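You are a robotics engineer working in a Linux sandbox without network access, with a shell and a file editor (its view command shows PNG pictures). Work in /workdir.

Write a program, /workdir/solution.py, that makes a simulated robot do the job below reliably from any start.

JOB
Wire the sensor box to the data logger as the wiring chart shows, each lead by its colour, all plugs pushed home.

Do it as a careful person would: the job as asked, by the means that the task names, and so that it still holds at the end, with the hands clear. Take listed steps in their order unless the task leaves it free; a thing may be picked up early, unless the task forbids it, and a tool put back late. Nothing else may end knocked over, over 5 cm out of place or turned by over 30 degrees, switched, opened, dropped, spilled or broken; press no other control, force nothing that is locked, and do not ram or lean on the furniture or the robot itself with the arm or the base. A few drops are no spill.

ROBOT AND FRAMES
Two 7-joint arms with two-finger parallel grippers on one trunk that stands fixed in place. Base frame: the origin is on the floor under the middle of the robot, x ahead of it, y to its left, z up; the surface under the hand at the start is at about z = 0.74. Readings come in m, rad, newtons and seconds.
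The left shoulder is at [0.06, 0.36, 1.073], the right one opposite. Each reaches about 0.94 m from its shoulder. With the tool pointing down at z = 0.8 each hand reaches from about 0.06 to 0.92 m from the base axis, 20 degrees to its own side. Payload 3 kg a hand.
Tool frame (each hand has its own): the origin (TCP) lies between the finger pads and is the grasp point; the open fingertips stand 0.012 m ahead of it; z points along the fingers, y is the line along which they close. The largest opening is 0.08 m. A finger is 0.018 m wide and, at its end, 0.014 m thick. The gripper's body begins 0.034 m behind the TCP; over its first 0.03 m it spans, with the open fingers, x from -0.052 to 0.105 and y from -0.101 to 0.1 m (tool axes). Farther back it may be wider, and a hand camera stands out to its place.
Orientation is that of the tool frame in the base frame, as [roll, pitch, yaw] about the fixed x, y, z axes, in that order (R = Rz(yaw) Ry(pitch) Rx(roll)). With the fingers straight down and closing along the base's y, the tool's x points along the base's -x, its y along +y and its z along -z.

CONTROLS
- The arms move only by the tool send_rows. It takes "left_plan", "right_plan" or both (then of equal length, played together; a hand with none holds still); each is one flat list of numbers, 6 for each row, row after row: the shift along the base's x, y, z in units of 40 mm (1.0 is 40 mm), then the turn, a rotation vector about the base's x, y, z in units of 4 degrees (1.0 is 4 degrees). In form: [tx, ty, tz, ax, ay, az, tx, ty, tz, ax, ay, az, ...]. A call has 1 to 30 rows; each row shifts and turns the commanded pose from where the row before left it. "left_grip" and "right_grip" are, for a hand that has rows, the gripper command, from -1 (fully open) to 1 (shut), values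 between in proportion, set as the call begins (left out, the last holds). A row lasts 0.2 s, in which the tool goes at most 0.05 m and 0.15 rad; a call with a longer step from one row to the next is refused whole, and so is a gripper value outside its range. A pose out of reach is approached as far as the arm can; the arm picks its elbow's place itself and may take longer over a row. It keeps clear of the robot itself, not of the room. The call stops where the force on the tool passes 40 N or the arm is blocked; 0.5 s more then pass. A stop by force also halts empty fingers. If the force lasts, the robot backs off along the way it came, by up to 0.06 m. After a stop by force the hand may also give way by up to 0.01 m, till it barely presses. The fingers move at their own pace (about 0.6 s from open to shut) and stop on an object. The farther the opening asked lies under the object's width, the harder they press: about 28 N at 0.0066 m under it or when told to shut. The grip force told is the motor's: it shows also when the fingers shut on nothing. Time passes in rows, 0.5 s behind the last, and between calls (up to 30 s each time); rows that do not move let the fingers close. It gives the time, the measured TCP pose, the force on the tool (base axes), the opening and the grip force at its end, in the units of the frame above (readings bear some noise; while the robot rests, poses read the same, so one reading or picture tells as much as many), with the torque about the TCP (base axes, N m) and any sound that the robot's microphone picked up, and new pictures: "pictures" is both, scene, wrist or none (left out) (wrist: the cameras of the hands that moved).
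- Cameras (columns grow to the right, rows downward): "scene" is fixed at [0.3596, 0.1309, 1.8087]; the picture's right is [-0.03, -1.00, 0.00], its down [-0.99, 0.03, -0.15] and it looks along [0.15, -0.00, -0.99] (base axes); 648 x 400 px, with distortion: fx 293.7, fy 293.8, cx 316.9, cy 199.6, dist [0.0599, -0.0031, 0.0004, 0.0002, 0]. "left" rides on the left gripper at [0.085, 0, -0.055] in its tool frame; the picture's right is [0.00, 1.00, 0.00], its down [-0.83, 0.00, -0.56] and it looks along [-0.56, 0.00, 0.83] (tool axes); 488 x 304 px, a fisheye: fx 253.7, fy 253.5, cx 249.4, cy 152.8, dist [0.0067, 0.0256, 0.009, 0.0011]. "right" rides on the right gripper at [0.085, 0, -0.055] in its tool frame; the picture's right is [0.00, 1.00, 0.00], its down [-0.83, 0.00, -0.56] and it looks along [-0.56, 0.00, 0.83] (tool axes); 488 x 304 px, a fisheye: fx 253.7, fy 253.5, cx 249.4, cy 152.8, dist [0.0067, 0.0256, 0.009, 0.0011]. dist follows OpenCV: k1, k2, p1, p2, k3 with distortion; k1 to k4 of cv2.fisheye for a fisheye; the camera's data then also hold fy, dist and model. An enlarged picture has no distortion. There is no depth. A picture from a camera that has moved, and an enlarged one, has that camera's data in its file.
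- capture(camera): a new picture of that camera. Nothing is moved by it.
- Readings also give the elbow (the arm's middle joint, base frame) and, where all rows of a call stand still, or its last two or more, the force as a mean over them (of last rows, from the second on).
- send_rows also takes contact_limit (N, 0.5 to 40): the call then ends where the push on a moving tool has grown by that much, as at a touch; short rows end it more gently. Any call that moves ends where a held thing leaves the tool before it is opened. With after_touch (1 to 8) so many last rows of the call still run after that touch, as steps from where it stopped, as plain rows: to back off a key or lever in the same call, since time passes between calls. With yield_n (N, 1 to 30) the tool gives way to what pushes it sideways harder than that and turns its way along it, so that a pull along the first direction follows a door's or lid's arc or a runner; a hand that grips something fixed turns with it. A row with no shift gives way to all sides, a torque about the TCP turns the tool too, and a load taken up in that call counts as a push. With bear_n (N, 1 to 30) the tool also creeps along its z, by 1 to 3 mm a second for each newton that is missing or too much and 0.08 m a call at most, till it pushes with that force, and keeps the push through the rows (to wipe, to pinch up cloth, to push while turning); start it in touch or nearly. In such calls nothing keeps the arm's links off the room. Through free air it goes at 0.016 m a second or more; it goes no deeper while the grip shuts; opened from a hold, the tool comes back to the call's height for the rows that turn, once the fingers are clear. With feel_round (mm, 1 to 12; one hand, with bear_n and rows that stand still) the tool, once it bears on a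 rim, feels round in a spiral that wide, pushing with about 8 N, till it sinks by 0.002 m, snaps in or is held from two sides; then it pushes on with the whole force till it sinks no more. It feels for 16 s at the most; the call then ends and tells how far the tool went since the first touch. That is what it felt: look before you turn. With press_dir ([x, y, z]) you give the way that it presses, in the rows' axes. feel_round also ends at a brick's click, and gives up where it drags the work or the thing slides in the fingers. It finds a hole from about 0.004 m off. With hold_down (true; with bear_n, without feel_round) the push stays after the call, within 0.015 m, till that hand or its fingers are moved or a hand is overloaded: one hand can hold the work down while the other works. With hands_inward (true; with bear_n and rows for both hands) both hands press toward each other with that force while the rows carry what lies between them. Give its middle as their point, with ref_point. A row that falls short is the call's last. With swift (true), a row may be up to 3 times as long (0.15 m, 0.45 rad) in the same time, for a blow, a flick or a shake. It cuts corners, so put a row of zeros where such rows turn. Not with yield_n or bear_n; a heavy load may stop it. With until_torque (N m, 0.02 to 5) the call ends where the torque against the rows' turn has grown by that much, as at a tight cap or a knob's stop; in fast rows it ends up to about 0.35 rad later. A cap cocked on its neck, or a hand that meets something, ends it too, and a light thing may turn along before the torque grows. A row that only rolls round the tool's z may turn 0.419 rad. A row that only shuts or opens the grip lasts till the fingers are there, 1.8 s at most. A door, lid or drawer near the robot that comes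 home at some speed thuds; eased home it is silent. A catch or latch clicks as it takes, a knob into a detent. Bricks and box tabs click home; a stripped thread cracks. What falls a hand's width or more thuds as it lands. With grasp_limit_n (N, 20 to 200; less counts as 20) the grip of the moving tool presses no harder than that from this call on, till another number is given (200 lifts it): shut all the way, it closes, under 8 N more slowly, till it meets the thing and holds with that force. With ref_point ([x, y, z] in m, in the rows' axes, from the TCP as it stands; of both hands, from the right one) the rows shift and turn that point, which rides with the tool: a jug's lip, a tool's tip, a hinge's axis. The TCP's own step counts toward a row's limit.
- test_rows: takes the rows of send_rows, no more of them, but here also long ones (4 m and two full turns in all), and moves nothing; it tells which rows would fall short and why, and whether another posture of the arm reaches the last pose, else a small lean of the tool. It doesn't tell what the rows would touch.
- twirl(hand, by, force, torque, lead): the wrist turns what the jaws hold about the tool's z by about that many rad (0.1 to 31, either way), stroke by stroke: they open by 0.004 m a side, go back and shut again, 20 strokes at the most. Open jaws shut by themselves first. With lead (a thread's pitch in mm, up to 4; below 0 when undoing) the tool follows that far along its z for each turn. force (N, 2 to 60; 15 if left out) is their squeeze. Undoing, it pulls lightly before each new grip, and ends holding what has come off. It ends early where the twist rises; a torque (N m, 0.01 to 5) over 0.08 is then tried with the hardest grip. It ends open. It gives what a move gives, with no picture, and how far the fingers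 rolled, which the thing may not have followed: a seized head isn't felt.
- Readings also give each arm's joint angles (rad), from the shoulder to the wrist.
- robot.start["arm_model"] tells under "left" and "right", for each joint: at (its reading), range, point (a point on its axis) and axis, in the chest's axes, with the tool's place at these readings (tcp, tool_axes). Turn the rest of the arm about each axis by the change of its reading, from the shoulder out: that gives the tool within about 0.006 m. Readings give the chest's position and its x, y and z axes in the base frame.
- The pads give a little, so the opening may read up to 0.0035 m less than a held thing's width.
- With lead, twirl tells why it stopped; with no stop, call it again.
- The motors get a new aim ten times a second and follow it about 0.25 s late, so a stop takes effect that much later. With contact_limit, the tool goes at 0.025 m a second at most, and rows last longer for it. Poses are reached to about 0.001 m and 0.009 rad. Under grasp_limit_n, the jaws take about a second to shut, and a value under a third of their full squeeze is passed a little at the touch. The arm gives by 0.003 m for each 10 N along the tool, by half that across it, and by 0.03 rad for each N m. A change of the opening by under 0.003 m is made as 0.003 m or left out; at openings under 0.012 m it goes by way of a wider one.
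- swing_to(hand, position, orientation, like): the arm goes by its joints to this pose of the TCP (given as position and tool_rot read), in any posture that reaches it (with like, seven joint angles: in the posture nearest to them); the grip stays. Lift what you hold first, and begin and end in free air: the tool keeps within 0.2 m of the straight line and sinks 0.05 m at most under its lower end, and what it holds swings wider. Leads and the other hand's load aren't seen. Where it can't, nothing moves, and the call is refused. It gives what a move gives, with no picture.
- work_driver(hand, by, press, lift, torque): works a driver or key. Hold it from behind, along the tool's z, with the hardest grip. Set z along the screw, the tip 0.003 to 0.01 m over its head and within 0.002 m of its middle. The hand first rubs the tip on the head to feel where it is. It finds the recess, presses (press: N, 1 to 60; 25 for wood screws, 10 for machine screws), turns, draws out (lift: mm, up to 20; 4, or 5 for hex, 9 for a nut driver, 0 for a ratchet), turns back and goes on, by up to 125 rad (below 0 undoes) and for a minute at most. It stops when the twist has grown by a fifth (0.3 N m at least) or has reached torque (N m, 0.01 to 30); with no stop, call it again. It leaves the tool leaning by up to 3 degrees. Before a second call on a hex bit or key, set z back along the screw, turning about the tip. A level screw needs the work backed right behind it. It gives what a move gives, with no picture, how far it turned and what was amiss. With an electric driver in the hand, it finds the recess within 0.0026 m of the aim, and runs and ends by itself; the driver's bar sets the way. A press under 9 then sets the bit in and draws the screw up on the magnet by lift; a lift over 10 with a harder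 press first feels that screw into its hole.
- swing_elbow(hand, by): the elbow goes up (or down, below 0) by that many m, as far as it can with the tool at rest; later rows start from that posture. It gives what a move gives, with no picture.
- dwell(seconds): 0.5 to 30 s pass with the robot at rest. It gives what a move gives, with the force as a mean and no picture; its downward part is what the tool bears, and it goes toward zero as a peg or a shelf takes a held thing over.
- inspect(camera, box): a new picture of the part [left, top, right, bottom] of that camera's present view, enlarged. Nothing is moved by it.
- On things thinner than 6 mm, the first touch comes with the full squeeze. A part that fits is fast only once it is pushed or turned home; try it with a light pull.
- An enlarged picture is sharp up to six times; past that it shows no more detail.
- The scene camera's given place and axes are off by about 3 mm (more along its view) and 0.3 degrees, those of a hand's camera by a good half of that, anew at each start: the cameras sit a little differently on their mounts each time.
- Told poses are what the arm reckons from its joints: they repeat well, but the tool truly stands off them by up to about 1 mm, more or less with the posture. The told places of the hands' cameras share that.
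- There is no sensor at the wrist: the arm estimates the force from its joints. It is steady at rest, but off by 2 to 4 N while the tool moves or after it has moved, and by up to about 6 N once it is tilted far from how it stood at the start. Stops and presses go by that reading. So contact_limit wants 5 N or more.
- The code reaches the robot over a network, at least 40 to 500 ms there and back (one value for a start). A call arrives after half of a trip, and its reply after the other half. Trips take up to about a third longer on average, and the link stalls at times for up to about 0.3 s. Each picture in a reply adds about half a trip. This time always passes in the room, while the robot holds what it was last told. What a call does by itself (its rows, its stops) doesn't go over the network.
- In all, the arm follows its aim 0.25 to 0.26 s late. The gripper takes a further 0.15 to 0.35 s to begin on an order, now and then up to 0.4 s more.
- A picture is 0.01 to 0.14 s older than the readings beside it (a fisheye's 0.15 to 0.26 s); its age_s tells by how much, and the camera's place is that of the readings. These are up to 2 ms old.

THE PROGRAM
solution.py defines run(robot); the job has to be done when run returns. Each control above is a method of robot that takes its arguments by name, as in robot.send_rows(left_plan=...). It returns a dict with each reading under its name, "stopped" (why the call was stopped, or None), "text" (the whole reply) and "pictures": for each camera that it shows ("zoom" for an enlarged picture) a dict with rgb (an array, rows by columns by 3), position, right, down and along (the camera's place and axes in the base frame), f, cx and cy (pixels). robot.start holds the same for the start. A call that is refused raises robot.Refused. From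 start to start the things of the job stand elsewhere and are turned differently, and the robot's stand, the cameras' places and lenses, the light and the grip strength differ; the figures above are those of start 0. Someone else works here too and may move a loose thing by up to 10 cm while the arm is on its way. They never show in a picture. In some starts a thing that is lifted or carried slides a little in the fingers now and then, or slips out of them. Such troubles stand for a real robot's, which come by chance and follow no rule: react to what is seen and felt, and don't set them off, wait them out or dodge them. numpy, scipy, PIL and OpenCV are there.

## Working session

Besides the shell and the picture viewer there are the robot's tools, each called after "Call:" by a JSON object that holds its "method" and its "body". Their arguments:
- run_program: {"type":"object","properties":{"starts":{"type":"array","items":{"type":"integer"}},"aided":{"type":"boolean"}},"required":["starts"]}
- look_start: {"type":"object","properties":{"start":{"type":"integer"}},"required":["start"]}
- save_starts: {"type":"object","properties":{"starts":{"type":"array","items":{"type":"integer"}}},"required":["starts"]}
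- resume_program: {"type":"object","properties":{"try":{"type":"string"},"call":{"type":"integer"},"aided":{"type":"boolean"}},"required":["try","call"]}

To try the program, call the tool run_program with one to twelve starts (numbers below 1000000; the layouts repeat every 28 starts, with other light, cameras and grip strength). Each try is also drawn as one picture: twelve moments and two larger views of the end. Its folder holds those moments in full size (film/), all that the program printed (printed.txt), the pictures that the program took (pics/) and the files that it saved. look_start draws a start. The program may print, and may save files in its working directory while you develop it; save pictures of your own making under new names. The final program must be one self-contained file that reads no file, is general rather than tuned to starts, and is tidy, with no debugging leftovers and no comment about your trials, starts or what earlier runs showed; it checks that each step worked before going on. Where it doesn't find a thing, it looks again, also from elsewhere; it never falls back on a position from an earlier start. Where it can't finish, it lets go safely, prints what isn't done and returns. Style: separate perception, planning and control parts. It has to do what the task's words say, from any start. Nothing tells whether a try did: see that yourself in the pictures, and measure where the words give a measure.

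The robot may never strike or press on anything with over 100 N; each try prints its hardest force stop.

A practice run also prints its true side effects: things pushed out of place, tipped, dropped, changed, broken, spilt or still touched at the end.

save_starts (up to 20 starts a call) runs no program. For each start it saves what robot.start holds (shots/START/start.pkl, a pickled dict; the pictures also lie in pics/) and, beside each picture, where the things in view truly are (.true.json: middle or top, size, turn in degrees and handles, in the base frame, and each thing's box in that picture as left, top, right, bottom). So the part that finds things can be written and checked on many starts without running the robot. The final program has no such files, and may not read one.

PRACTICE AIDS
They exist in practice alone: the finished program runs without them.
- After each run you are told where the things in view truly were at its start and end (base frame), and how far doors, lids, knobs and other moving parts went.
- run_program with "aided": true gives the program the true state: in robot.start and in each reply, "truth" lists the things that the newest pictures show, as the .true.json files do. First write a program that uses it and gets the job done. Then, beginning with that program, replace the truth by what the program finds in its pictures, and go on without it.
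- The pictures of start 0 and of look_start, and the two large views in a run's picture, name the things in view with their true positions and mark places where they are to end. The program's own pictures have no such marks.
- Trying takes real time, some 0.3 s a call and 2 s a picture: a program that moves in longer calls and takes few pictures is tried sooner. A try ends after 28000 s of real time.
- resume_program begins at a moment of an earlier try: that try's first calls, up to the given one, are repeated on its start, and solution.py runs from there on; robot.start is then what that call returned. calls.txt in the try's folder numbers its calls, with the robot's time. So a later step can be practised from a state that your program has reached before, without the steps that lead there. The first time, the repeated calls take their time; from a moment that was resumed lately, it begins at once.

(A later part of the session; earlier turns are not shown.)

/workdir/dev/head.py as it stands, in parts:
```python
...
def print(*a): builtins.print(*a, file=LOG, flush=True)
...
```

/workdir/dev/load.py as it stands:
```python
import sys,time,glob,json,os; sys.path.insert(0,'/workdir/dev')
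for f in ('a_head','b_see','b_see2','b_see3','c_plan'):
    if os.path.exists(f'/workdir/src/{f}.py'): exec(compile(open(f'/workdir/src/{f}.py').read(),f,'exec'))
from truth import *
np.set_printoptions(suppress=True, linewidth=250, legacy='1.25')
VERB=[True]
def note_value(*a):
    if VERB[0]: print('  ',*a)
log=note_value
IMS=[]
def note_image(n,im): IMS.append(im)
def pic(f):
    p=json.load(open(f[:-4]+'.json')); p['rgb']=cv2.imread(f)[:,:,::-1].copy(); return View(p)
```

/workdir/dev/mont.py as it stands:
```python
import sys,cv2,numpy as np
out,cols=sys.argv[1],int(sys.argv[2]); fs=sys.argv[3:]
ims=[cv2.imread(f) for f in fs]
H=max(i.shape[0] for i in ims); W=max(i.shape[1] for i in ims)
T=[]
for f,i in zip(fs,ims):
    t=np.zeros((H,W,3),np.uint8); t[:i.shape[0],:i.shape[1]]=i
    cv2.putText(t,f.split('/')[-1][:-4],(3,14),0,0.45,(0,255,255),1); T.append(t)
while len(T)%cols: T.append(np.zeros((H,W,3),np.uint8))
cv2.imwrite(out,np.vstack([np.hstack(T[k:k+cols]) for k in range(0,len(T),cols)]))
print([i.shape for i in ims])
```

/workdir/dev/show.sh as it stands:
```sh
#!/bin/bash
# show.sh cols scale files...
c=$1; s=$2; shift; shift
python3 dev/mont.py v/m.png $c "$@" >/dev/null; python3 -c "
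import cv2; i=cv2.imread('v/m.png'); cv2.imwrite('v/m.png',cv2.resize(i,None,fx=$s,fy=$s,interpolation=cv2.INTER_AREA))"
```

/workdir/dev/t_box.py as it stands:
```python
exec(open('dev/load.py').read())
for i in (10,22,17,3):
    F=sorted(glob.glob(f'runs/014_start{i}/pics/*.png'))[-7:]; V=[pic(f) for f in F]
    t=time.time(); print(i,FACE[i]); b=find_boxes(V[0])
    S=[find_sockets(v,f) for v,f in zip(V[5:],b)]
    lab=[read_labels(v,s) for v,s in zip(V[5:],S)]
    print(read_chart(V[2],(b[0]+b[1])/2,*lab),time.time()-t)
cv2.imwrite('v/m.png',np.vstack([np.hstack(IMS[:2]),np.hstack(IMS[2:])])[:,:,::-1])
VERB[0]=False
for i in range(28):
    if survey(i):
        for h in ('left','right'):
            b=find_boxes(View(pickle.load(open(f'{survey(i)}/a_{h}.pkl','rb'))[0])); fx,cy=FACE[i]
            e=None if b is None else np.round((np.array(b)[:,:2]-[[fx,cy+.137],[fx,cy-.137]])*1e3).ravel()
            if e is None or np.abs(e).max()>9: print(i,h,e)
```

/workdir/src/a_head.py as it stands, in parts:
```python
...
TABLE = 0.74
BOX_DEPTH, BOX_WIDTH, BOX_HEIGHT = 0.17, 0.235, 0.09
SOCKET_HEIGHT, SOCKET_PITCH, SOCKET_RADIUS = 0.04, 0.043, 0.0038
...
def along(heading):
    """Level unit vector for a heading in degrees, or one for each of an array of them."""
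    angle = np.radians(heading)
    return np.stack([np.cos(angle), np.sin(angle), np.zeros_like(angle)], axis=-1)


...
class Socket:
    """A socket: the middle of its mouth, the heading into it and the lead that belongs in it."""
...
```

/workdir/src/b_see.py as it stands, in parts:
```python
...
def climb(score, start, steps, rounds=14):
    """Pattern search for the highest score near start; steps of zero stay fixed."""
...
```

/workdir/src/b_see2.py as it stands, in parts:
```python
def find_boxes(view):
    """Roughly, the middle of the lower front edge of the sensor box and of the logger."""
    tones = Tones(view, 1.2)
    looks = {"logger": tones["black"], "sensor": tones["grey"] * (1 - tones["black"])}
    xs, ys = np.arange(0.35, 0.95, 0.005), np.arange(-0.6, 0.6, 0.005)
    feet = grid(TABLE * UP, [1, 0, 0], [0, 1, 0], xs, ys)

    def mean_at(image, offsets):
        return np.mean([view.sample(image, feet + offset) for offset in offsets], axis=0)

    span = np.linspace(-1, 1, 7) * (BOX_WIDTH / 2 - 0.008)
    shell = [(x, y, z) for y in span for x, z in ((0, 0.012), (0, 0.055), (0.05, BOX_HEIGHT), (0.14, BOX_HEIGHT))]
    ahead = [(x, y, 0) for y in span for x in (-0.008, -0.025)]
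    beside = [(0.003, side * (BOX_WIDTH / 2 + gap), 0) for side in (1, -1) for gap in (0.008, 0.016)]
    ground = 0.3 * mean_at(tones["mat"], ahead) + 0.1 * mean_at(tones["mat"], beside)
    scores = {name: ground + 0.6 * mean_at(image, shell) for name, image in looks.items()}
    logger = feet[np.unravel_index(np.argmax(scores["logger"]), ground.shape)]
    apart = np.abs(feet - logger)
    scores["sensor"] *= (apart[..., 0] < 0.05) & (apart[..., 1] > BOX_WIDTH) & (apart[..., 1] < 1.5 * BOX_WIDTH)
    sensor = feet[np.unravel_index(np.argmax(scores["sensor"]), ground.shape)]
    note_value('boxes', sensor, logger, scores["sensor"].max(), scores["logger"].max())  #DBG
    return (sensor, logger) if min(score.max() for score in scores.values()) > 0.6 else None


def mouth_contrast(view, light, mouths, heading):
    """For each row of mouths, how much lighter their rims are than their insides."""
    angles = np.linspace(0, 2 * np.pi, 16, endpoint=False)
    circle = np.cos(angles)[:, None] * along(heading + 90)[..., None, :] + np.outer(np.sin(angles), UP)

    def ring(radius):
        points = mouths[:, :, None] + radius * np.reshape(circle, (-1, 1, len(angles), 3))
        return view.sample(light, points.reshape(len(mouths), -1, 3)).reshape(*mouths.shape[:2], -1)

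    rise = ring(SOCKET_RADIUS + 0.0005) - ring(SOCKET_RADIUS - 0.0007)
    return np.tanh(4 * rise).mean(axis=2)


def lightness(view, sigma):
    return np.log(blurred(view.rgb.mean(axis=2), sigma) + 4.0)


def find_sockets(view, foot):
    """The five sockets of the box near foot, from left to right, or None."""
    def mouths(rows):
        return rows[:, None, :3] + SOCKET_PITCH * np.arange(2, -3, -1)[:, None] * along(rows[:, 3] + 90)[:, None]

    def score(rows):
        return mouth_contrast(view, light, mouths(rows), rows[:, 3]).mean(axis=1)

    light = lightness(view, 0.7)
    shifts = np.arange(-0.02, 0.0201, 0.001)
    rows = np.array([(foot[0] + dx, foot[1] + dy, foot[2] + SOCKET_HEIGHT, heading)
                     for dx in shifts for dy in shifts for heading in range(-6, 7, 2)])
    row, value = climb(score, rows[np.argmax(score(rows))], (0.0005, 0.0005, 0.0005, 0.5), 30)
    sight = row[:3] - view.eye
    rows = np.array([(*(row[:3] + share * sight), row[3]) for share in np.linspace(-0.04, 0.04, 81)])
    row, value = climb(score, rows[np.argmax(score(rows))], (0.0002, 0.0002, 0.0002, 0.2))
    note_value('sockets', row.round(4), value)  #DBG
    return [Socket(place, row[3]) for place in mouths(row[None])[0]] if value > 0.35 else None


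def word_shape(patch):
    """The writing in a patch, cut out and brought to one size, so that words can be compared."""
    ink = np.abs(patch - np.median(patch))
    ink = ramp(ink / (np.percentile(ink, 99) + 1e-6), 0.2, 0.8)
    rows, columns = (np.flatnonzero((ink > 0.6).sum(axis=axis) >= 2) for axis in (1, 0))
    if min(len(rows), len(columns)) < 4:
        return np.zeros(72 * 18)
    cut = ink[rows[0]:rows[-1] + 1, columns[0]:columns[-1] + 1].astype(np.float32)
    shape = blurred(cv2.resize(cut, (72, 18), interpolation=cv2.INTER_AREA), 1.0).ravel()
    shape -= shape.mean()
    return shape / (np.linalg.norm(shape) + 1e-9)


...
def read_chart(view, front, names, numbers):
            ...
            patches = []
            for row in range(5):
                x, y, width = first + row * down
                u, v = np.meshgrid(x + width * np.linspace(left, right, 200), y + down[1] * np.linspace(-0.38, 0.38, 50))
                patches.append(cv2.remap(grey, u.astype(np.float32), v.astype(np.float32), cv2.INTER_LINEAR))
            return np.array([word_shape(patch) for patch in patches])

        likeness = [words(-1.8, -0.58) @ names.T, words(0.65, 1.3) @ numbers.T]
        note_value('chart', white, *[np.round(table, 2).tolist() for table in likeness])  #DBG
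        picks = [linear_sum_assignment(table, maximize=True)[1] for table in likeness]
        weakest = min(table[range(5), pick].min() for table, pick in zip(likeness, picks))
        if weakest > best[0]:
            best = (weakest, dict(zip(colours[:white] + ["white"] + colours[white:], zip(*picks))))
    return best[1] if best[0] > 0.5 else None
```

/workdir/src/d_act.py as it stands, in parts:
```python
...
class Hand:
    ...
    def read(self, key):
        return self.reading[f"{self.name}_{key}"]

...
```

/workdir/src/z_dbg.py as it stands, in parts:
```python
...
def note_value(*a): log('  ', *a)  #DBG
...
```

View /workdir/v/m.png

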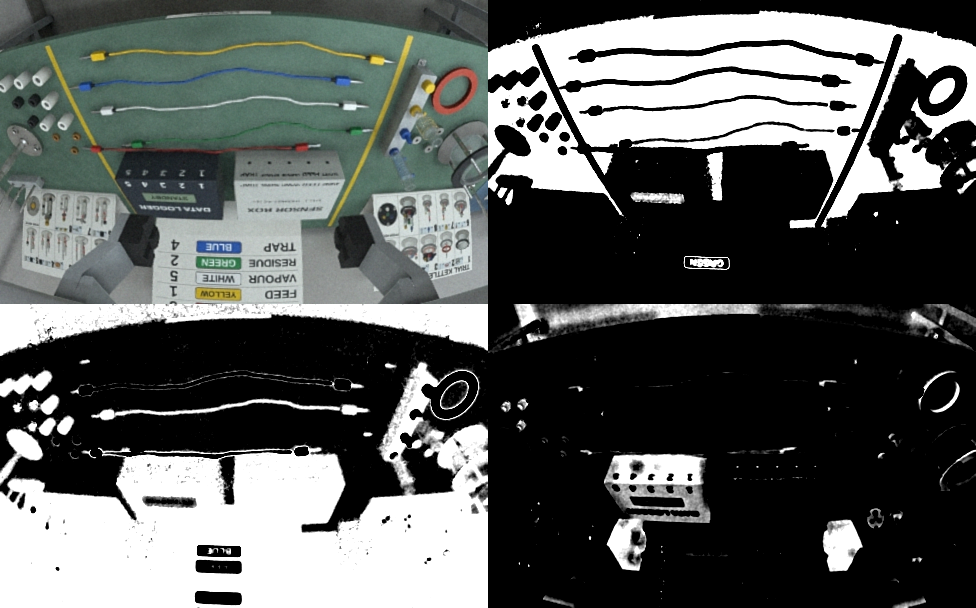

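View /workdir/v/m2.png

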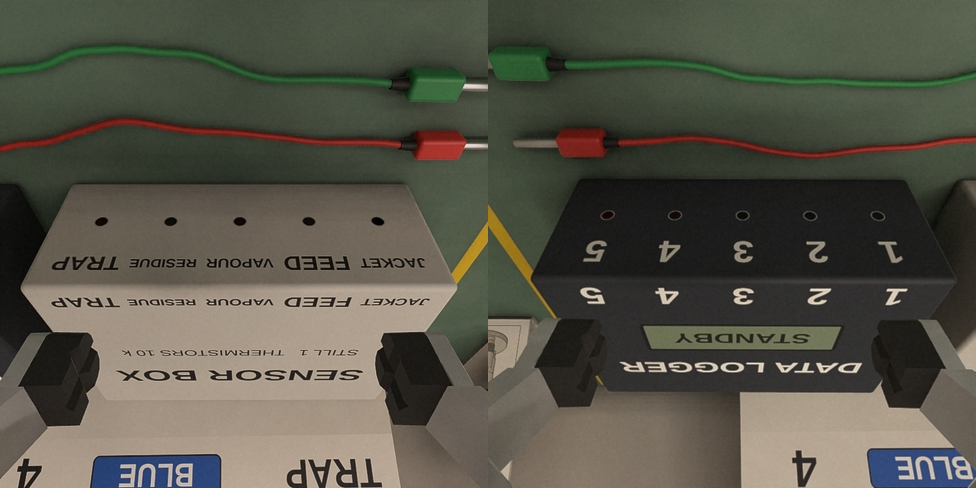

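```bash
cd /workdir; python3 - <<'E'
s=open('src/b_see2.py').read()
old=s[s.index('    span = np.linspace(-1, 1, 7)'):s.index('    apart = np.abs')]
new='''    span = np.linspace(-1, 1, 7) * (BOX_WIDTH / 2 - 0.008)
    shell = [(x, y, z) for y in span for x, z in ((0, 0.01), (0, 0.025), (0, 0.055), (0.03, BOX_HEIGHT), (0.15, BOX_HEIGHT))]
    ahead = [(x, y, 0) for y in span for x in (-0.005, -0.012)]
    beside = [(0.003, side * (BOX_WIDTH / 2 + gap), 0) for side in (1, -1) for gap in (0.008, 0.016)]
    scores = {name: mean_at(image, shell) - 0.4 * mean_at(image, ahead) - 0.2 * mean_at(image, beside)
              for name, image in looks.items()}
    logger = feet[np.unravel_index(np.argmax(scores["logger"]), feet.shape[:2])]
'''
s=s.replace(old,new).replace('ground.shape','feet.shape[:2]').replace('> 0.6 else None','> 0.3 else None')
old=s[s.index('    def mouths(rows):'):s.index('def word_shape')]
new='''    def mouths(rows):
        middles = np.c_[rows[:, :2], np.full(len(rows), TABLE + SOCKET_HEIGHT)]
        return middles[:, None] + np.arange(2, -3, -1)[:, None] * (rows[:, 3:] * along(rows[:, 2] + 90))[:, None]

    def score(rows):
        return mouth_contrast(view, light, mouths(rows), rows[:, 2]).mean(axis=1)

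    light = lightness(view, 1.0)
    shifts = np.arange(-0.03, 0.0301, 0.001)
    rows = np.array([(foot[0] + dx, foot[1] + dy, heading, SOCKET_PITCH * size)
                     for dx in shifts for dy in shifts[10:-10] for heading in range(-4, 5, 2) for size in (0.98, 1, 1.02)])
    values = np.concatenate([score(part) for part in np.array_split(rows, 8)])
    light = lightness(view, 0.7)
    row, value = climb(score, rows[np.argmax(values)], (0.0005, 0.0005, 0.5, 0.0003), 30)
    note_value('sockets', row.round(4), value)  #DBG
    return [Socket(place, row[2]) for place in mouths(row[None])[0]] if value > 0.45 else None


'''
s=s.replace(old,new)
s=s.replace("np.tanh(4 * rise)","np.tanh(2 * rise)")
s=s.replace("*[np.round(table, 2).tolist() for table in likeness]","*[np.round(table.astype(float), 2).tolist() for table in likeness]")
open('src/b_see2.py','w').write(s)
E
python3 dev/t_box.py 2>&1 | cut -c1-500
```

```text
10 (0.535, -0.0615)
   boxes [0.535 0.075 0.74 ] [ 0.535 -0.205  0.74 ] 0.9961829 0.64533776
   sockets [ 0.5373  0.0727 -0.0234  0.0438] 0.98140347
   sockets [ 0.5313 -0.1934 -0.2501  0.0421] 0.6676177
   chart 2 [[-0.01, 0.16, -0.02, -0.04, 0.18], [0.03, 0.04, 0.03, 0.0, -0.02], [-0.12, -0.04, -0.06, 0.06, -0.01], [-0.04, -0.13, -0.11, 0.1, -0.11], [-0.18, -0.13, -0.0, -0.0, 0.01]] [[0.16, 0.58, 0.97, 0.08, 0.5], [0.98, 0.26, 0.04, -0.13, -0.06], [-0.0, 0.0, 0.47, -0.04, 0.95], [0.34, 0.94, 0.59, -0.1, 0.1], [-0.09, -0.06, 0.1, 0.97, 0.01]]
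None 1.1920106410980225
22 (0.735, -0.0115)
   boxes [0.725 0.125 0.74 ] [ 0.73 -0.16  0.74] 0.87531686 0.6917248
   sockets [ 0.7336  0.1245 -0.0907  0.0428] 0.93913615
   sockets [ 0.7338 -0.1468  0.084   0.0426] 0.6756513
   chart 2 [[0.04, 0.02, -0.17, -0.13, -0.1], [-0.05, 0.03, -0.04, 0.06, 0.02], [0.03, 0.06, 0.99, 0.13, 0.13], [0.03, 0.02, 0.17, 0.94, -0.01], [-0.0, 0.14, 0.11, -0.06, 0.99]] [[-0.03, -0.04, -0.14, -0.25, 0.09], [-0.21, 0.1, -0.12, -0.44, 0.04], [0.01, 0.05, 0.51, -0.1, 0.96], [0.29, 0.97, 0.57, -0.12, -0.0], [-0.12, -0.08, 0.15, 0.98, -0.03]]
None 1.1773099899291992
17 (0.585, 0.1385)
   boxes [0.585 0.28  0.74 ] [0.585 0.    0.74 ] 0.9876668 0.553462
   sockets [0.5845 0.2773 0.0762 0.0432] 0.9747071
   sockets [0.583  0.0017 0.229  0.043 ] 0.8036767
   chart 2 [[0.01, -0.09, -0.14, -0.05, -0.04], [-0.05, -0.01, -0.0, 0.01, 0.06], [0.01, 0.06, 0.94, 0.12, 0.14], [0.01, 0.02, 0.22, 0.95, -0.01], [0.01, 0.14, 0.14, -0.02, 0.99]] [[0.11, 0.61, 0.99, 0.07, 0.5], [0.98, 0.34, 0.15, -0.07, -0.02], [-0.03, 0.04, 0.47, -0.03, 0.98], [0.28, 0.99, 0.61, -0.1, 0.08], [-0.15, -0.1, 0.1, 0.99, -0.04]]
None 1.1316454410552979
3 (0.685, 0.0885)
   boxes [0.68  0.225 0.74 ] [ 0.685 -0.05   0.74 ] 0.99293727 0.58341396
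   sockets [0.6838 0.2266 0.2954 0.0433] 0.85253143
   sockets [ 0.6842 -0.0463  0.0679  0.0422] 0.72438085
   chart 2 [[0.1, 0.01, 0.01, 0.02, -0.04], [0.07, -0.07, 0.04, -0.02, 0.11], [-0.06, -0.15, 0.1, 0.09, 0.07], [-0.1, -0.0, 0.07, 0.86, -0.04], [0.03, 0.06, 0.09, -0.08, 0.98]] [[0.1, 0.6, 0.96, 0.03, 0.48], [0.98, 0.33, 0.09, -0.1, -0.03], [-0.05, 0.02, 0.44, -0.12, 0.96], [0.26, 0.96, 0.6, -0.11, 0.07], [-0.18, -0.05, 0.13, 0.98, -0.03]]
None 1.112684965133667
1 right [ 0.  5.  0. 24.]
2 left [-10.   5.  -5.   4.]
3 right [ -5. -10.  -5.  19.]
4 right [ 0. -5.  0. 19.]
5 right [ 0. -0. -5. 19.]
7 left [ 0. -0.  0. 19.]
12 left [-10.  -0.  -5.   9.]
15 left [ 0. -5. -5. 14.]
17 right [ -5. -10.  -5.   9.]
20 right [-5. -0. -5. 19.]
21 right [ 0. -5.  0. 19.]
22 left [-10.   5. -10.  24.]
23 left [ 5.  5. 10. -6.]
23 right [ -5. -10.  -5.  19.]
```

```bash
cd /workdir; ls runs/014_start10/pics/*.png | tail -7; tail -12 runs/014_start10/calls.txt | cut -c1-150; cat solution.py | tail -40; python3 -c "
import json,glob
for i in (10,22,17,3):
    seen=set()
    for f in glob.glob(f'shots/{i}/pics/*.true.json'):
        for t in json.load(open(f))['things']:
            if 'plug' not in t['name'] and t['name'] not in seen: seen.add(t['name']); print(i,{k:v for k,v in t.items() if k!='box'})
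" | cut -c1-200 | head -30
```

```text
runs/014_start10/pics/003_left.png
runs/014_start10/pics/006_left.png
runs/014_start10/pics/007_zoom.png
runs/014_start10/pics/009_zoom.png
runs/014_start10/pics/010_zoom.png
runs/014_start10/pics/016_zoom.png
runs/014_start10/pics/024_zoom.png
10 9.7 s swing_to
11 9.8 s test_rows
12 9.9 s test_rows
13 10.9 s send_rows
14 11.0 s inspect
15 12.0 s send_rows
16 14.8 s swing_to
17 17.1 s swing_to
18 17.1 s test_rows
19 17.2 s test_rows
20 18.2 s send_rows
21 18.3 s inspect
                                           like=[float(angle) for angle in like])
        self.aim = (pose.place, pose.turn)
        note(self, 'swing', np.round(pose.place, 3), pose.heading)  #DBG

    def look(self, points=None, margin=0):
        """A picture from this hand: the whole view, or the part round some points enlarged."""
        if points is None:
            return View(self.robot.capture(camera=self.name)["pictures"][self.name])
        self.camera.eye = self.place + self.turn.apply(self.mount[0])
        self.camera.axes = self.mount[1] @ self.turn.as_matrix().T
        pixels = self.camera.project(np.reshape(points, (-1, 3)))
        size = np.array(self.camera.rgb.shape[1::-1]) - 1
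        low = np.clip(pixels.min(axis=0) - margin, 0, size - 40)
        high = np.clip(pixels.max(axis=0) + margin, low + 40, size)
        box = [int(value) for value in (*low, *high)]
        return View(self.robot.inspect(camera=self.name, box=box)["pictures"]["zoom"])
def run(robot):
    import time
    L, R = Hand(robot, 'left'), Hand(robot, 'right')
    fx, cy = TAB[tuple(np.round(robot.start['left_position'], 3))]
    park = lambda h: Pose(np.array([0.38, h.side * 0.52, 1.12]), h.side * 20, -15)
    t = time.time()
    R.swing(park(R)); L.swing(Pose(np.array([0.42, 0.04, 1.10]), 0, 12))
    log('t', time.time() - t)
    L.look()
    L.swing(Pose(np.array([fx - 0.10, cy, 1.12]), 0, 22))
    L.look()
    L.look([[fx + 0.2, cy + 0.2, 0.82], [fx + 0.33, cy - 0.2, 1.15], [fx + 0.2, cy - 0.2, 0.82]], 5)
    L.swing(Pose(np.array([fx - 0.13, cy, 1.06]), 0, -32))
    for s in (1, -1):
        L.look([[x, cy + s * y, 0.74] for x in (fx + 0.05, fx - 0.31) for y in (-0.02, 0.42)], 0)
    for h, o in ((L, None), (R, L)):
        if o: o.follow(o.pose.at_height(0.97)); o.swing(park(o))
        p = Pose(np.array([fx - 0.065, cy + h.side * 0.137, 0.905]), 0, 12)
        h.swing(p.at_height(0.97))
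        r = robot.test_rows(**{h.name + '_plan': np.ravel(h.rows([p, p.shifted([0.6, 0, 0])], 0.3)).tolist()}); log({k: v for k, v in r.items() if k != 'pictures'})
        r = robot.test_rows(**{h.name + '_plan': np.ravel(h.rows([p], 0.3)).tolist()}); log({k: v for k, v in r.items() if k != 'pictures'})
        h.follow(p)
        h.look([[fx, cy + h.side * 0.137 + y, z] for y in (-0.125, 0.125) for z in (0.76, 0.835)], 3)
TAB = {(0.566, 0.38, 1.036): (0.585, 0.0885), (0.629, 0.291, 1.018): (0.735, 0.0885), (0.614, 0.123, 1.1): (0.685, -0.0615), (0.587, 0.352, 1.105): (0.685, 0.0885), (0.594, 0.351, 1.122): (0.635, 0.0885), (0.531, 0.275, 1.077): (0.685, 0.0885), (0.506, 0.189, 1.02): (0.585, -0.0115), (0.63, 0.295, 1.066): (0.635, -0.0115), (0.554, 0.266, 1.111): (0.635, 0.0885), (0.501, 0.22, 1.06): (0.585, -0.0115), (0.669, 0.176, 1.102): (0.535, -0.0615), (0.633, 0.247, 1.018): (0.635, -0.0115), (0.465, 0.257, 1.114): (0.635, 0.0885), (0.574, 0.238, 1.094): (0.685, 0.0385), (0.637, 0.249, 1.1): (0.635, -0.0115), (0.647, 0.194, 1.081): (0.535, -0.0615), (0.514, 0.246, 1.017): (0.535, 0.0385), (0.51, 0.404, 1.093): (0.585, 0.1385), (0.59, 0.294, 1.064): (0.585, 0.0885), (0.493, 0.244, 1.104): (0.635, 0.0885), (0.425, 0.301, 1.059): (0.635, 0.0885), (0.528, 0.306, 1.016): (0.685, 0.0885), (0.507, 0.191, 1.017): (0.735, -0.0115), (0.504, 0.346, 1.025): (0.685, 0.1385), (0.504, 0.15, 1.027): (0.685, -0.0115), (0.562, 0.187, 1.069): (0.735, -0.0115), (0.458, 0.251, 1.023): (0.685, 0.0385), (0.65, 0.162, 1.017): (0.685, -0.0115)}
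10 {'name': 'red lead', 'centre': [0.502, -0.05, 0.743], 'corners': [[0.501, 0.177, 0.747], [0.503, -0.277, 0.747], [0.503, -0.277, 0.747], [0.501, 0.177, 0.747]], 'top_z': 0.747}
10 {'name': 'yellow lead', 'centre': [0.277, -0.103, 0.743], 'corners': [[0.287, 0.123, 0.747], [0.267, -0.33, 0.747], [0.267, -0.33, 0.747], [0.287, 0.123, 0.747]], 'top_z': 0.747}
10 {'name': 'white lead', 'centre': [0.399, -0.084, 0.743], 'corners': [[0.4, 0.143, 0.747], [0.399, -0.311, 0.747], [0.399, -0.311, 0.747], [0.4, 0.143, 0.747]], 'top_z': 0.747}
10 {'name': 'green lead', 'centre': [0.458, -0.067, 0.743], 'corners': [[0.462, 0.16, 0.747], [0.454, -0.294, 0.747], [0.454, -0.294, 0.747], [0.462, 0.16, 0.747]], 'top_z': 0.747}
10 {'name': 'blue lead', 'centre': [0.309, -0.02, 0.743], 'corners': [[0.303, 0.207, 0.747], [0.316, -0.247, 0.747], [0.316, -0.247, 0.747], [0.303, 0.207, 0.747]], 'top_z': 0.747}
10 {'name': 'long roller', 'centre': [0.419, -0.427, 0.758], 'size': [0.026, 0.026, 0.036], 'yaw': -90.0, 'tilt': 0, 'foot_top_z': [0.74, 0.776]}
22 {'name': 'red lead', 'centre': [0.728, -0.093, 0.745], 'corners': [[0.722, 0.135, 0.747], [0.724, -0.322, 0.747], [0.724, -0.322, 0.747], [0.722, 0.135, 0.747]], 'top_z': 0.75}
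22 {'name': 'yellow lead', 'centre': [0.489, 0.017, 0.743], 'corners': [[0.497, 0.244, 0.747], [0.482, -0.21, 0.747], [0.482, -0.21, 0.747], [0.497, 0.244, 0.747]], 'top_z': 0.747}
22 {'name': 'white lead', 'centre': [0.605, -0.011, 0.743], 'corners': [[0.602, 0.216, 0.747], [0.607, -0.238, 0.747], [0.607, -0.238, 0.747], [0.602, 0.216, 0.747]], 'top_z': 0.747}
22 {'name': 'green lead', 'centre': [0.683, 0.026, 0.743], 'corners': [[0.67, 0.25, 0.747], [0.704, -0.197, 0.747], [0.704, -0.197, 0.747], [0.67, 0.25, 0.747]], 'top_z': 0.747}
22 {'name': 'blue lead', 'centre': [0.544, -0.039, 0.743], 'corners': [[0.546, 0.188, 0.747], [0.543, -0.266, 0.747], [0.543, -0.266, 0.747], [0.546, 0.188, 0.747]], 'top_z': 0.747}
22 {'name': 'dropping funnel', 'centre': [0.58, 0.369, 0.808], 'size': [0.034, 0.034, 0.129], 'yaw': 180.0, 'tilt': 0, 'foot_top_z': [0.744, 0.873]}
17 {'name': 'red lead', 'centre': [0.555, 0.155, 0.743], 'corners': [[0.555, 0.383, 0.747], [0.555, -0.071, 0.747], [0.555, -0.071, 0.747], [0.555, 0.383, 0.747]], 'top_z': 0.747}
17 {'name': 'yellow lead', 'centre': [0.33, 0.146, 0.743], 'corners': [[0.334, 0.373, 0.747], [0.327, -0.081, 0.747], [0.327, -0.081, 0.747], [0.334, 0.373, 0.747]], 'top_z': 0.747}
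17 {'name': 'white lead', 'centre': [0.454, 0.121, 0.743], 'corners': [[0.442, 0.348, 0.747], [0.466, -0.105, 0.747], [0.466, -0.105, 0.747], [0.442, 0.348, 0.747]], 'top_z': 0.747}
17 {'name': 'green lead', 'centre': [0.511, 0.141, 0.743], 'corners': [[0.513, 0.368, 0.747], [0.509, -0.086, 0.747], [0.509, -0.086, 0.747], [0.513, 0.368, 0.747]], 'top_z': 0.747}
17 {'name': 'blue lead', 'centre': [0.397, 0.131, 0.743], 'corners': [[0.399, 0.358, 0.747], [0.394, -0.096, 0.747], [0.394, -0.096, 0.747], [0.399, 0.358, 0.747]], 'top_z': 0.747}
17 {'name': 'coil condenser', 'centre': [0.55, 0.522, 0.819], 'size': [0.032, 0.039, 0.126], 'yaw': 180.0, 'tilt': 0, 'foot_top_z': [0.756, 0.882]}
3 {'name': 'red lead', 'centre': [0.614, 0.107, 0.743], 'corners': [[0.575, 0.322, 0.747], [0.667, -0.105, 0.747], [0.667, -0.105, 0.747], [0.575, 0.322, 0.747]], 'top_z': 0.747}
3 {'name': 'yellow lead', 'centre': [0.42, 0.1, 0.743], 'corners': [[0.413, 0.327, 0.747], [0.427, -0.127, 0.747], [0.427, -0.127, 0.747], [0.413, 0.327, 0.747]], 'top_z': 0.747}
3 {'name': 'white lead', 'centre': [0.528, 0.09, 0.743], 'corners': [[0.524, 0.317, 0.747], [0.533, -0.137, 0.747], [0.533, -0.137, 0.747], [0.524, 0.317, 0.747]], 'top_z': 0.747}
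3 {'name': 'green lead', 'centre': [0.644, 0.081, 0.743], 'corners': [[0.615, -0.141, 0.747], [0.615, -0.141, 0.747], [0.657, 0.307, 0.747], [0.657, 0.307, 0.747]], 'top_z': 0.747}
3 {'name': 'blue lead', 'centre': [0.462, 0.112, 0.743], 'corners': [[0.46, 0.339, 0.747], [0.465, -0.115, 0.747], [0.465, -0.115, 0.747], [0.46, 0.339, 0.747]], 'top_z': 0.747}
3 {'name': 'coil condenser', 'centre': [0.65, 0.473, 0.819], 'size': [0.032, 0.039, 0.126], 'yaw': -180.0, 'tilt': 0, 'foot_top_z': [0.756, 0.882]}
```

```bash
cd /workdir; ls runs/012_start0 runs/012_start0/pics | tr '\n' ' '; cat runs/012_start0/calls.txt | wc -l; cd runs/012_start0; cd ../..; dev/show.sh 3 0.75 $(ls runs/012_start0/{a1,a3,b1,c1,d2,d3}*.png | head -6)
```

```text
runs/012_start0: a0.pkl a0.png a1.pkl a1.png a3.pkl a3.png b0.pkl b0.png b1.pkl b1.png c1.pkl c1.png c3.pkl c3.png calls.txt d1.pkl d1.png d2.pkl d2.png d3.pkl d3.png d5.pkl d5.png film film.png log.txt pics printed.txt solution.py  runs/012_start0/pics: 000_left.json 000_left.png 000_right.json 000_right.png 000_scene.json 000_scene.png 004_left.json 004_left.png 005_zoom.json 005_zoom.png 011_zoom.json 011_zoom.png 016_left.json 016_left.png 017_zoom.json 017_zoom.png 019_zoom.json 019_zoom.png 020_zoom.json 020_zoom.png 030_zoom.json 030_zoom.png 031_zoom.json 031_zoom.png 035_zoom.json 035_zoom.png 040_zoom.json 040_zoom.png 33
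```

View /workdir/v/m.png

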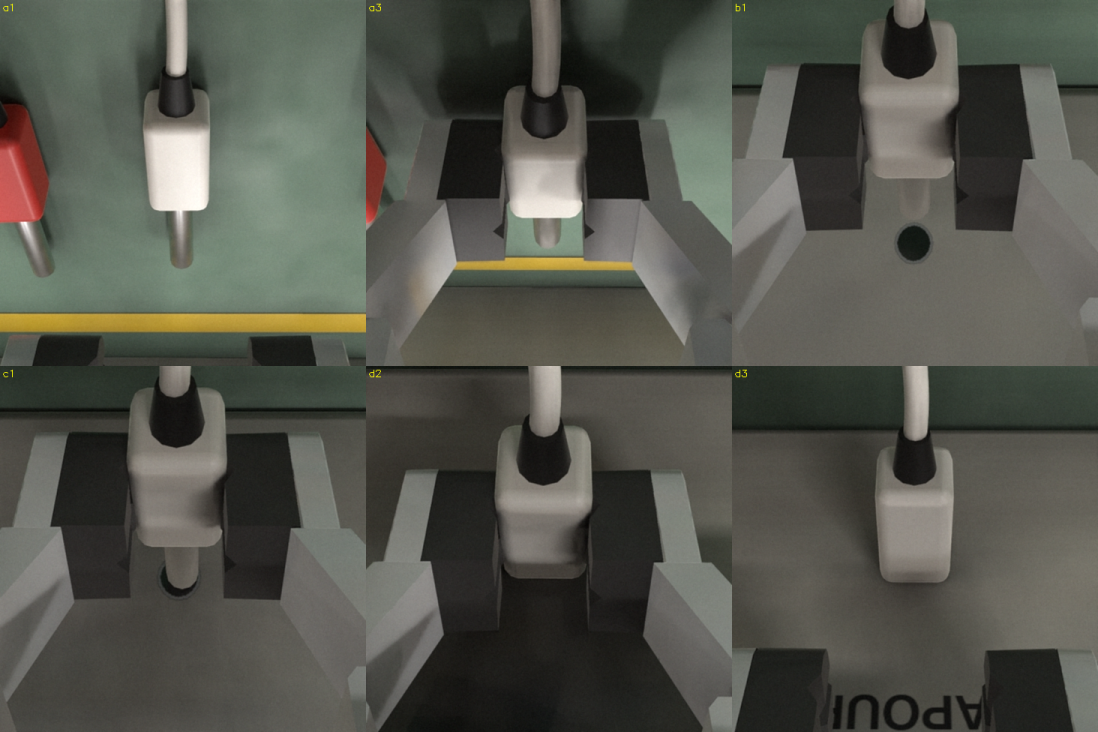

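```bash
cd /workdir; cut -c1-210 runs/012_start0/log.txt | tail -24; tail -42 runs/012_start0/solution.py | cut -c1-200; python3 -c "
import pickle; s=pickle.load(open('shots/0/start.pkl','rb')); m=s['arm_model']; print(m['left']['range'], m['right']['range']); print(m['left']['point'])"
```

```text
go right [ 0.5  -0.25  0.95] err [-0.4  0.3 -0.4] [-0.    0.09  0.27] F [0.4, 0.8, -0.1] w 0.0802 0.0 q [ 0.18 -0.09  0.06  2.52  0.01  0.71 -1.34] None 3.2 
go left [0.421 0.332 0.81 ] err [-0.2 -0.3  0.1] [-0.2  -0.2  -0.34] F [1.1, -0.7, 0.9] w 0.0236 0.1 q [-1.52 -0.59  1.96  2.74  0.97  0.44  1.1 ] None 6.3 
go left [0.421 0.332 0.765] err [ 1.   0.7 -0.6] [0.03 0.03 0.11] F [1.1, 0.7, -0.5] w 0.0236 0.0 q [-1.76 -0.66  2.24  2.66  1.15  0.36  0.99] None 8.1 
go left [0.421 0.332 0.745] err [-0.2 -1.   9. ] [-0.08  0.03  0.11] F [1.5, 0.9, -0.5] w 0.0236 0.1 q [-1.8  -0.68  2.29  2.65  1.2   0.35  0.96] stopped in row 8 (left hand): the force on the tool changed by 
go left [0.421 0.332 0.757] err [-0.3  0.7  0. ] [-0.08  0.03  0.11] F [1.8, 0.4, -1.3] w 0.0236 0.0 q [-1.79 -0.68  2.27  2.65  1.19  0.35  0.96] None 11.2 
grip left 0 0.0133 28.1 [1.8, 0.4, -1.3] [0.4207, 0.3327, 0.7569] None 12.5
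go left [0.421 0.332 0.8  ] err [ 0.3  0.8 -0.2] [0.03 0.03 0.11] F [0.5, 0.0, -0.7] w 0.0133 27.7 q [-1.58 -0.61  2.02  2.72  1.    0.42  1.09] None 13.9 
go left [0.45 0.26 0.8 ] err [-0.1 -0.8  0. ] [-0.16 -0.28 -0.06] F [-1.2, -0.4, -0.9] w 0.0133 27.7 q [-1.72 -0.47  2.27  2.68  0.93  0.18  0.48] None 16.0 
go left [0.51   0.2255 0.7899] err [ 0.   0.2 -0.1] [ 0.09 -0.03 -0.07] F [-0.8, 1.6, -0.1] w 0.0133 28.2 q [-2.18 -0.46  2.67  2.49  1.03  0.11 -0.47] None 18.3 
go right [0.5  0.02 0.86] err [ 0.2  0.5 -0.3] [-0.31  0.29 -0.05] F [0.0, 1.1, -0.2] w 0.0802 0.1 q [ 0.33  0.4   0.38  2.24  0.66  0.32 -1.52] None 18.3 
go left [0.535  0.2255 0.7899] err [-0.2  0.4 -0.4] [ 0.2  -0.03  0.01] F [-0.3, 0.6, -1.1] w 0.0133 28.3 q [-2.11 -0.53  2.58  2.41  1.06  0.18 -0.49] None 19.8 
go left [0.544  0.2255 0.7899] err [ 0.1 -0.2 -0.3] [0.2  0.2  0.08] F [-2.1, 1.3, -3.1] w 0.0133 27.7 q [-2.06 -0.57  2.51  2.38  1.1   0.24 -0.51] None 22.5 
go left [0.5485 0.2255 0.7899] err [-0.1  0.3 -0.2] [-0.31  0.08 -0.39] F [-1.9, 1.1, -4.5] w 0.0133 27.9 q [-2.08 -0.57  2.52  2.37  1.11  0.24 -0.54] None 24.2 
go left [0.553  0.2255 0.7899] err [-1.5 -0.1 -0.4] [0.2  0.2  0.13] F [-6.6, 1.6, -3.7] w 0.0133 28.2 q [-2.06 -0.58  2.5   2.36  1.09  0.25 -0.5 ] None 25.9 
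go left [0.5575 0.2255 0.7899] err [-3.  -0.2  0. ] [0.2  0.48 0.13] F [-12.9, 2.3, -1.7] w 0.0133 27.7 q [-2.06 -0.59  2.5   2.35  1.08  0.27 -0.49] None 27.7 
go left [0.562  0.2255 0.7899] err [-0.1  0.2  0.2] [-0.31 -0.09 -0.16] F [-16.3, 2.2, -0.6] w 0.0133 28.1 q [-2.09 -0.6   2.51  2.33  1.1   0.26 -0.52] None 29.6 
go left [0.5665 0.2255 0.7899] err [-0.2  0.1  0.2] [ 0.2   0.2  -0.16] F [-16.6, 2.4, 0.1] w 0.0133 28.0 q [-2.08 -0.61  2.49  2.31  1.08  0.28 -0.5 ] None 31.3 ['heard: snap']
go left [0.571  0.2255 0.7899] err [-2.9  0.4  0.2] [-0.09 -0.03  0.  ] F [-26.5, 2.6, 2.1] w 0.0133 28.1 q [-2.08 -0.61  2.49  2.31  1.08  0.28 -0.5 ] None 33.0 
grip left 0.022 0.022 0.1 [-1.8, 0.7, -0.7] [0.5681, 0.2259, 0.7901] None 35.6
go left [0.5481 0.2259 0.8301] err [ 7.4 -0.5  0.6] [-0.07 -0.97 -0.14] F [0.0, 0.9, -0.7] w 0.022 0.0 q [-1.93 -0.5   2.35  2.4   0.98  0.29 -0.41] None 36.9 
go left [0.45 0.28 0.88] err [ 0.3 -0.1  0.2] [ 0.17 -0.09  0.16] F [0.4, -1.0, 0.7] w 0.022 0.2 q [-1.22 -0.59  1.56  2.66  0.95  0.74  1.11] None 40.4 
go right [0.45 0.   0.86] err [1.  0.5 0.4] [ 0.01 -0.07 -0.18] F [1.0, 1.0, 1.3] w 0.0802 0.0 q [ 0.01  0.36  0.73  2.38  1.21  0.25 -2.06] None 40.4 
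go left [0.45 0.28 0.88] err [ 0.5 -0.6  0.4] [-0.02 -0.11 -0.09] F [0.0, 0.4, 0.4] w 0.022 0.1 q [-1.12 -0.26  1.42  2.71  0.53  0.53 -0.17] None 43.7 
go left [0.45 0.28 0.88] err [ 0.8 -0.4  0. ] [ 0.11 -0.09 -0.1 ] F [-0.1, -0.8, -0.3] w 0.022 0.0 q [-0.85 -0.11  1.09  2.73  0.22  0.48 -1.52] None 47.0 
def resume(robot):
    g = Rig(robot)
    g.take(robot.dwell(seconds=0.5))
    for c in ('left', 'right'):
        START[c] = robot.capture(camera=c)['pictures'][c]; START[c + '_pose'] = g.pose(c)
    return g
def back(h, t): return tool(h + 180, -t)
def run(robot):
    g = setup(robot)
    T = 12
    g.go(left=([0.421, 0.332, 0.90], back(90, T)), right=([0.50, -0.25, 0.95], tool(-90, 0)), left_grip=0.4)
    g.go(left=([0.421, 0.332, 0.81], back(90, T)))
    g.shot('a0', 'left')
    g.zoom('a1', 'left', [0.421, 0.347, 0.747], 70)
    g.go(left=([0.421, 0.332, 0.765], back(90, T)))
    g.go(left=([0.421, 0.332, 0.745], back(90, T)), contact_limit=5, step=0.002)
    p, R = g.pose('left')
    g.go(left=([0.421, 0.332, p[2] + 0.003], back(90, T)))
    g.grip('left', 0)
    g.zoom('a3', 'left', [0.421, 0.347, 0.747], 70)
    h = g.pose('left')[0][2] - 0.747
    g.go(left=([0.421, 0.332, 0.80], back(90, T)))
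    g.go(left=([0.45, 0.26, 0.80], back(45, T)))
    g.go(left=([0.51, 0.2255, 0.78 + h], back(0, T)), right=([0.50, 0.02, 0.86], tool(-90, -25)))
    g.shot('b0', 'left')
    g.zoom('b1', 'left', [0.56, 0.2255, 0.78], 60)
    g.go(left=([0.535, 0.2255, 0.78 + h], back(0, T)))
    g.zoom('c1', 'left', [0.58, 0.2255, 0.78], 60)
    g.zoom('c3', 'right', [0.55, 0.225, 0.8], 70)
    for x in np.arange(0.544, 0.5711, 0.0045):
        r = g.go(left=([x, 0.2255, 0.78 + h], back(0, T)), step=0.002, still=2)
        if r['stopped']: break
    g.zoom('d1', 'right', [0.57, 0.225, 0.81], 60)
    g.zoom('d2', 'left', [0.58, 0.2255, 0.78], 60)
    g.grip('left', 0.022)
    p, R = g.pose('left')
    g.go(left=(p + [-0.02, 0, 0.04], R))
    g.zoom('d3', 'left', [0.58, 0.2255, 0.78], 60)
    g.go(left=([0.45, 0.28, 0.88], back(90, 0)), right=([0.45, 0.0, 0.86], tool(-90, -35)))
    g.go(left=([0.45, 0.28, 0.88], back(0, 0)))
    g.go(left=([0.45, 0.28, 0.88], back(-90, 0)))
    g.zoom('d5', 'right', [0.45, 0.25, 0.92], 80)
[[-2.86234, 2.86234], [-1.72788, 1.72788], [-2.86234, 2.86234], [0.10472, 3.03687], [-2.86234, 2.86234], [-0.57596, 3.12414], [-3.64774, 2.07694]] [[-2.86234, 2.86234], [-1.72788, 1.72788], [-2.86234, 2.86234], [0.10472, 3.03687], [-2.86234, 2.86234], [-0.57596, 3.12414], [-3.64774, 2.07694]]
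[[0.06, 0.36, 0.0], [0.06, 0.36, 0.0], [0.034, 0.3584, 0.3149], [0.1161, 0.3617, 0.3217], [0.4782, 0.3767, 0.1703], [0.4782, 0.3767, 0.1703], [0.5663, 0.3803, 0.0634]]
```

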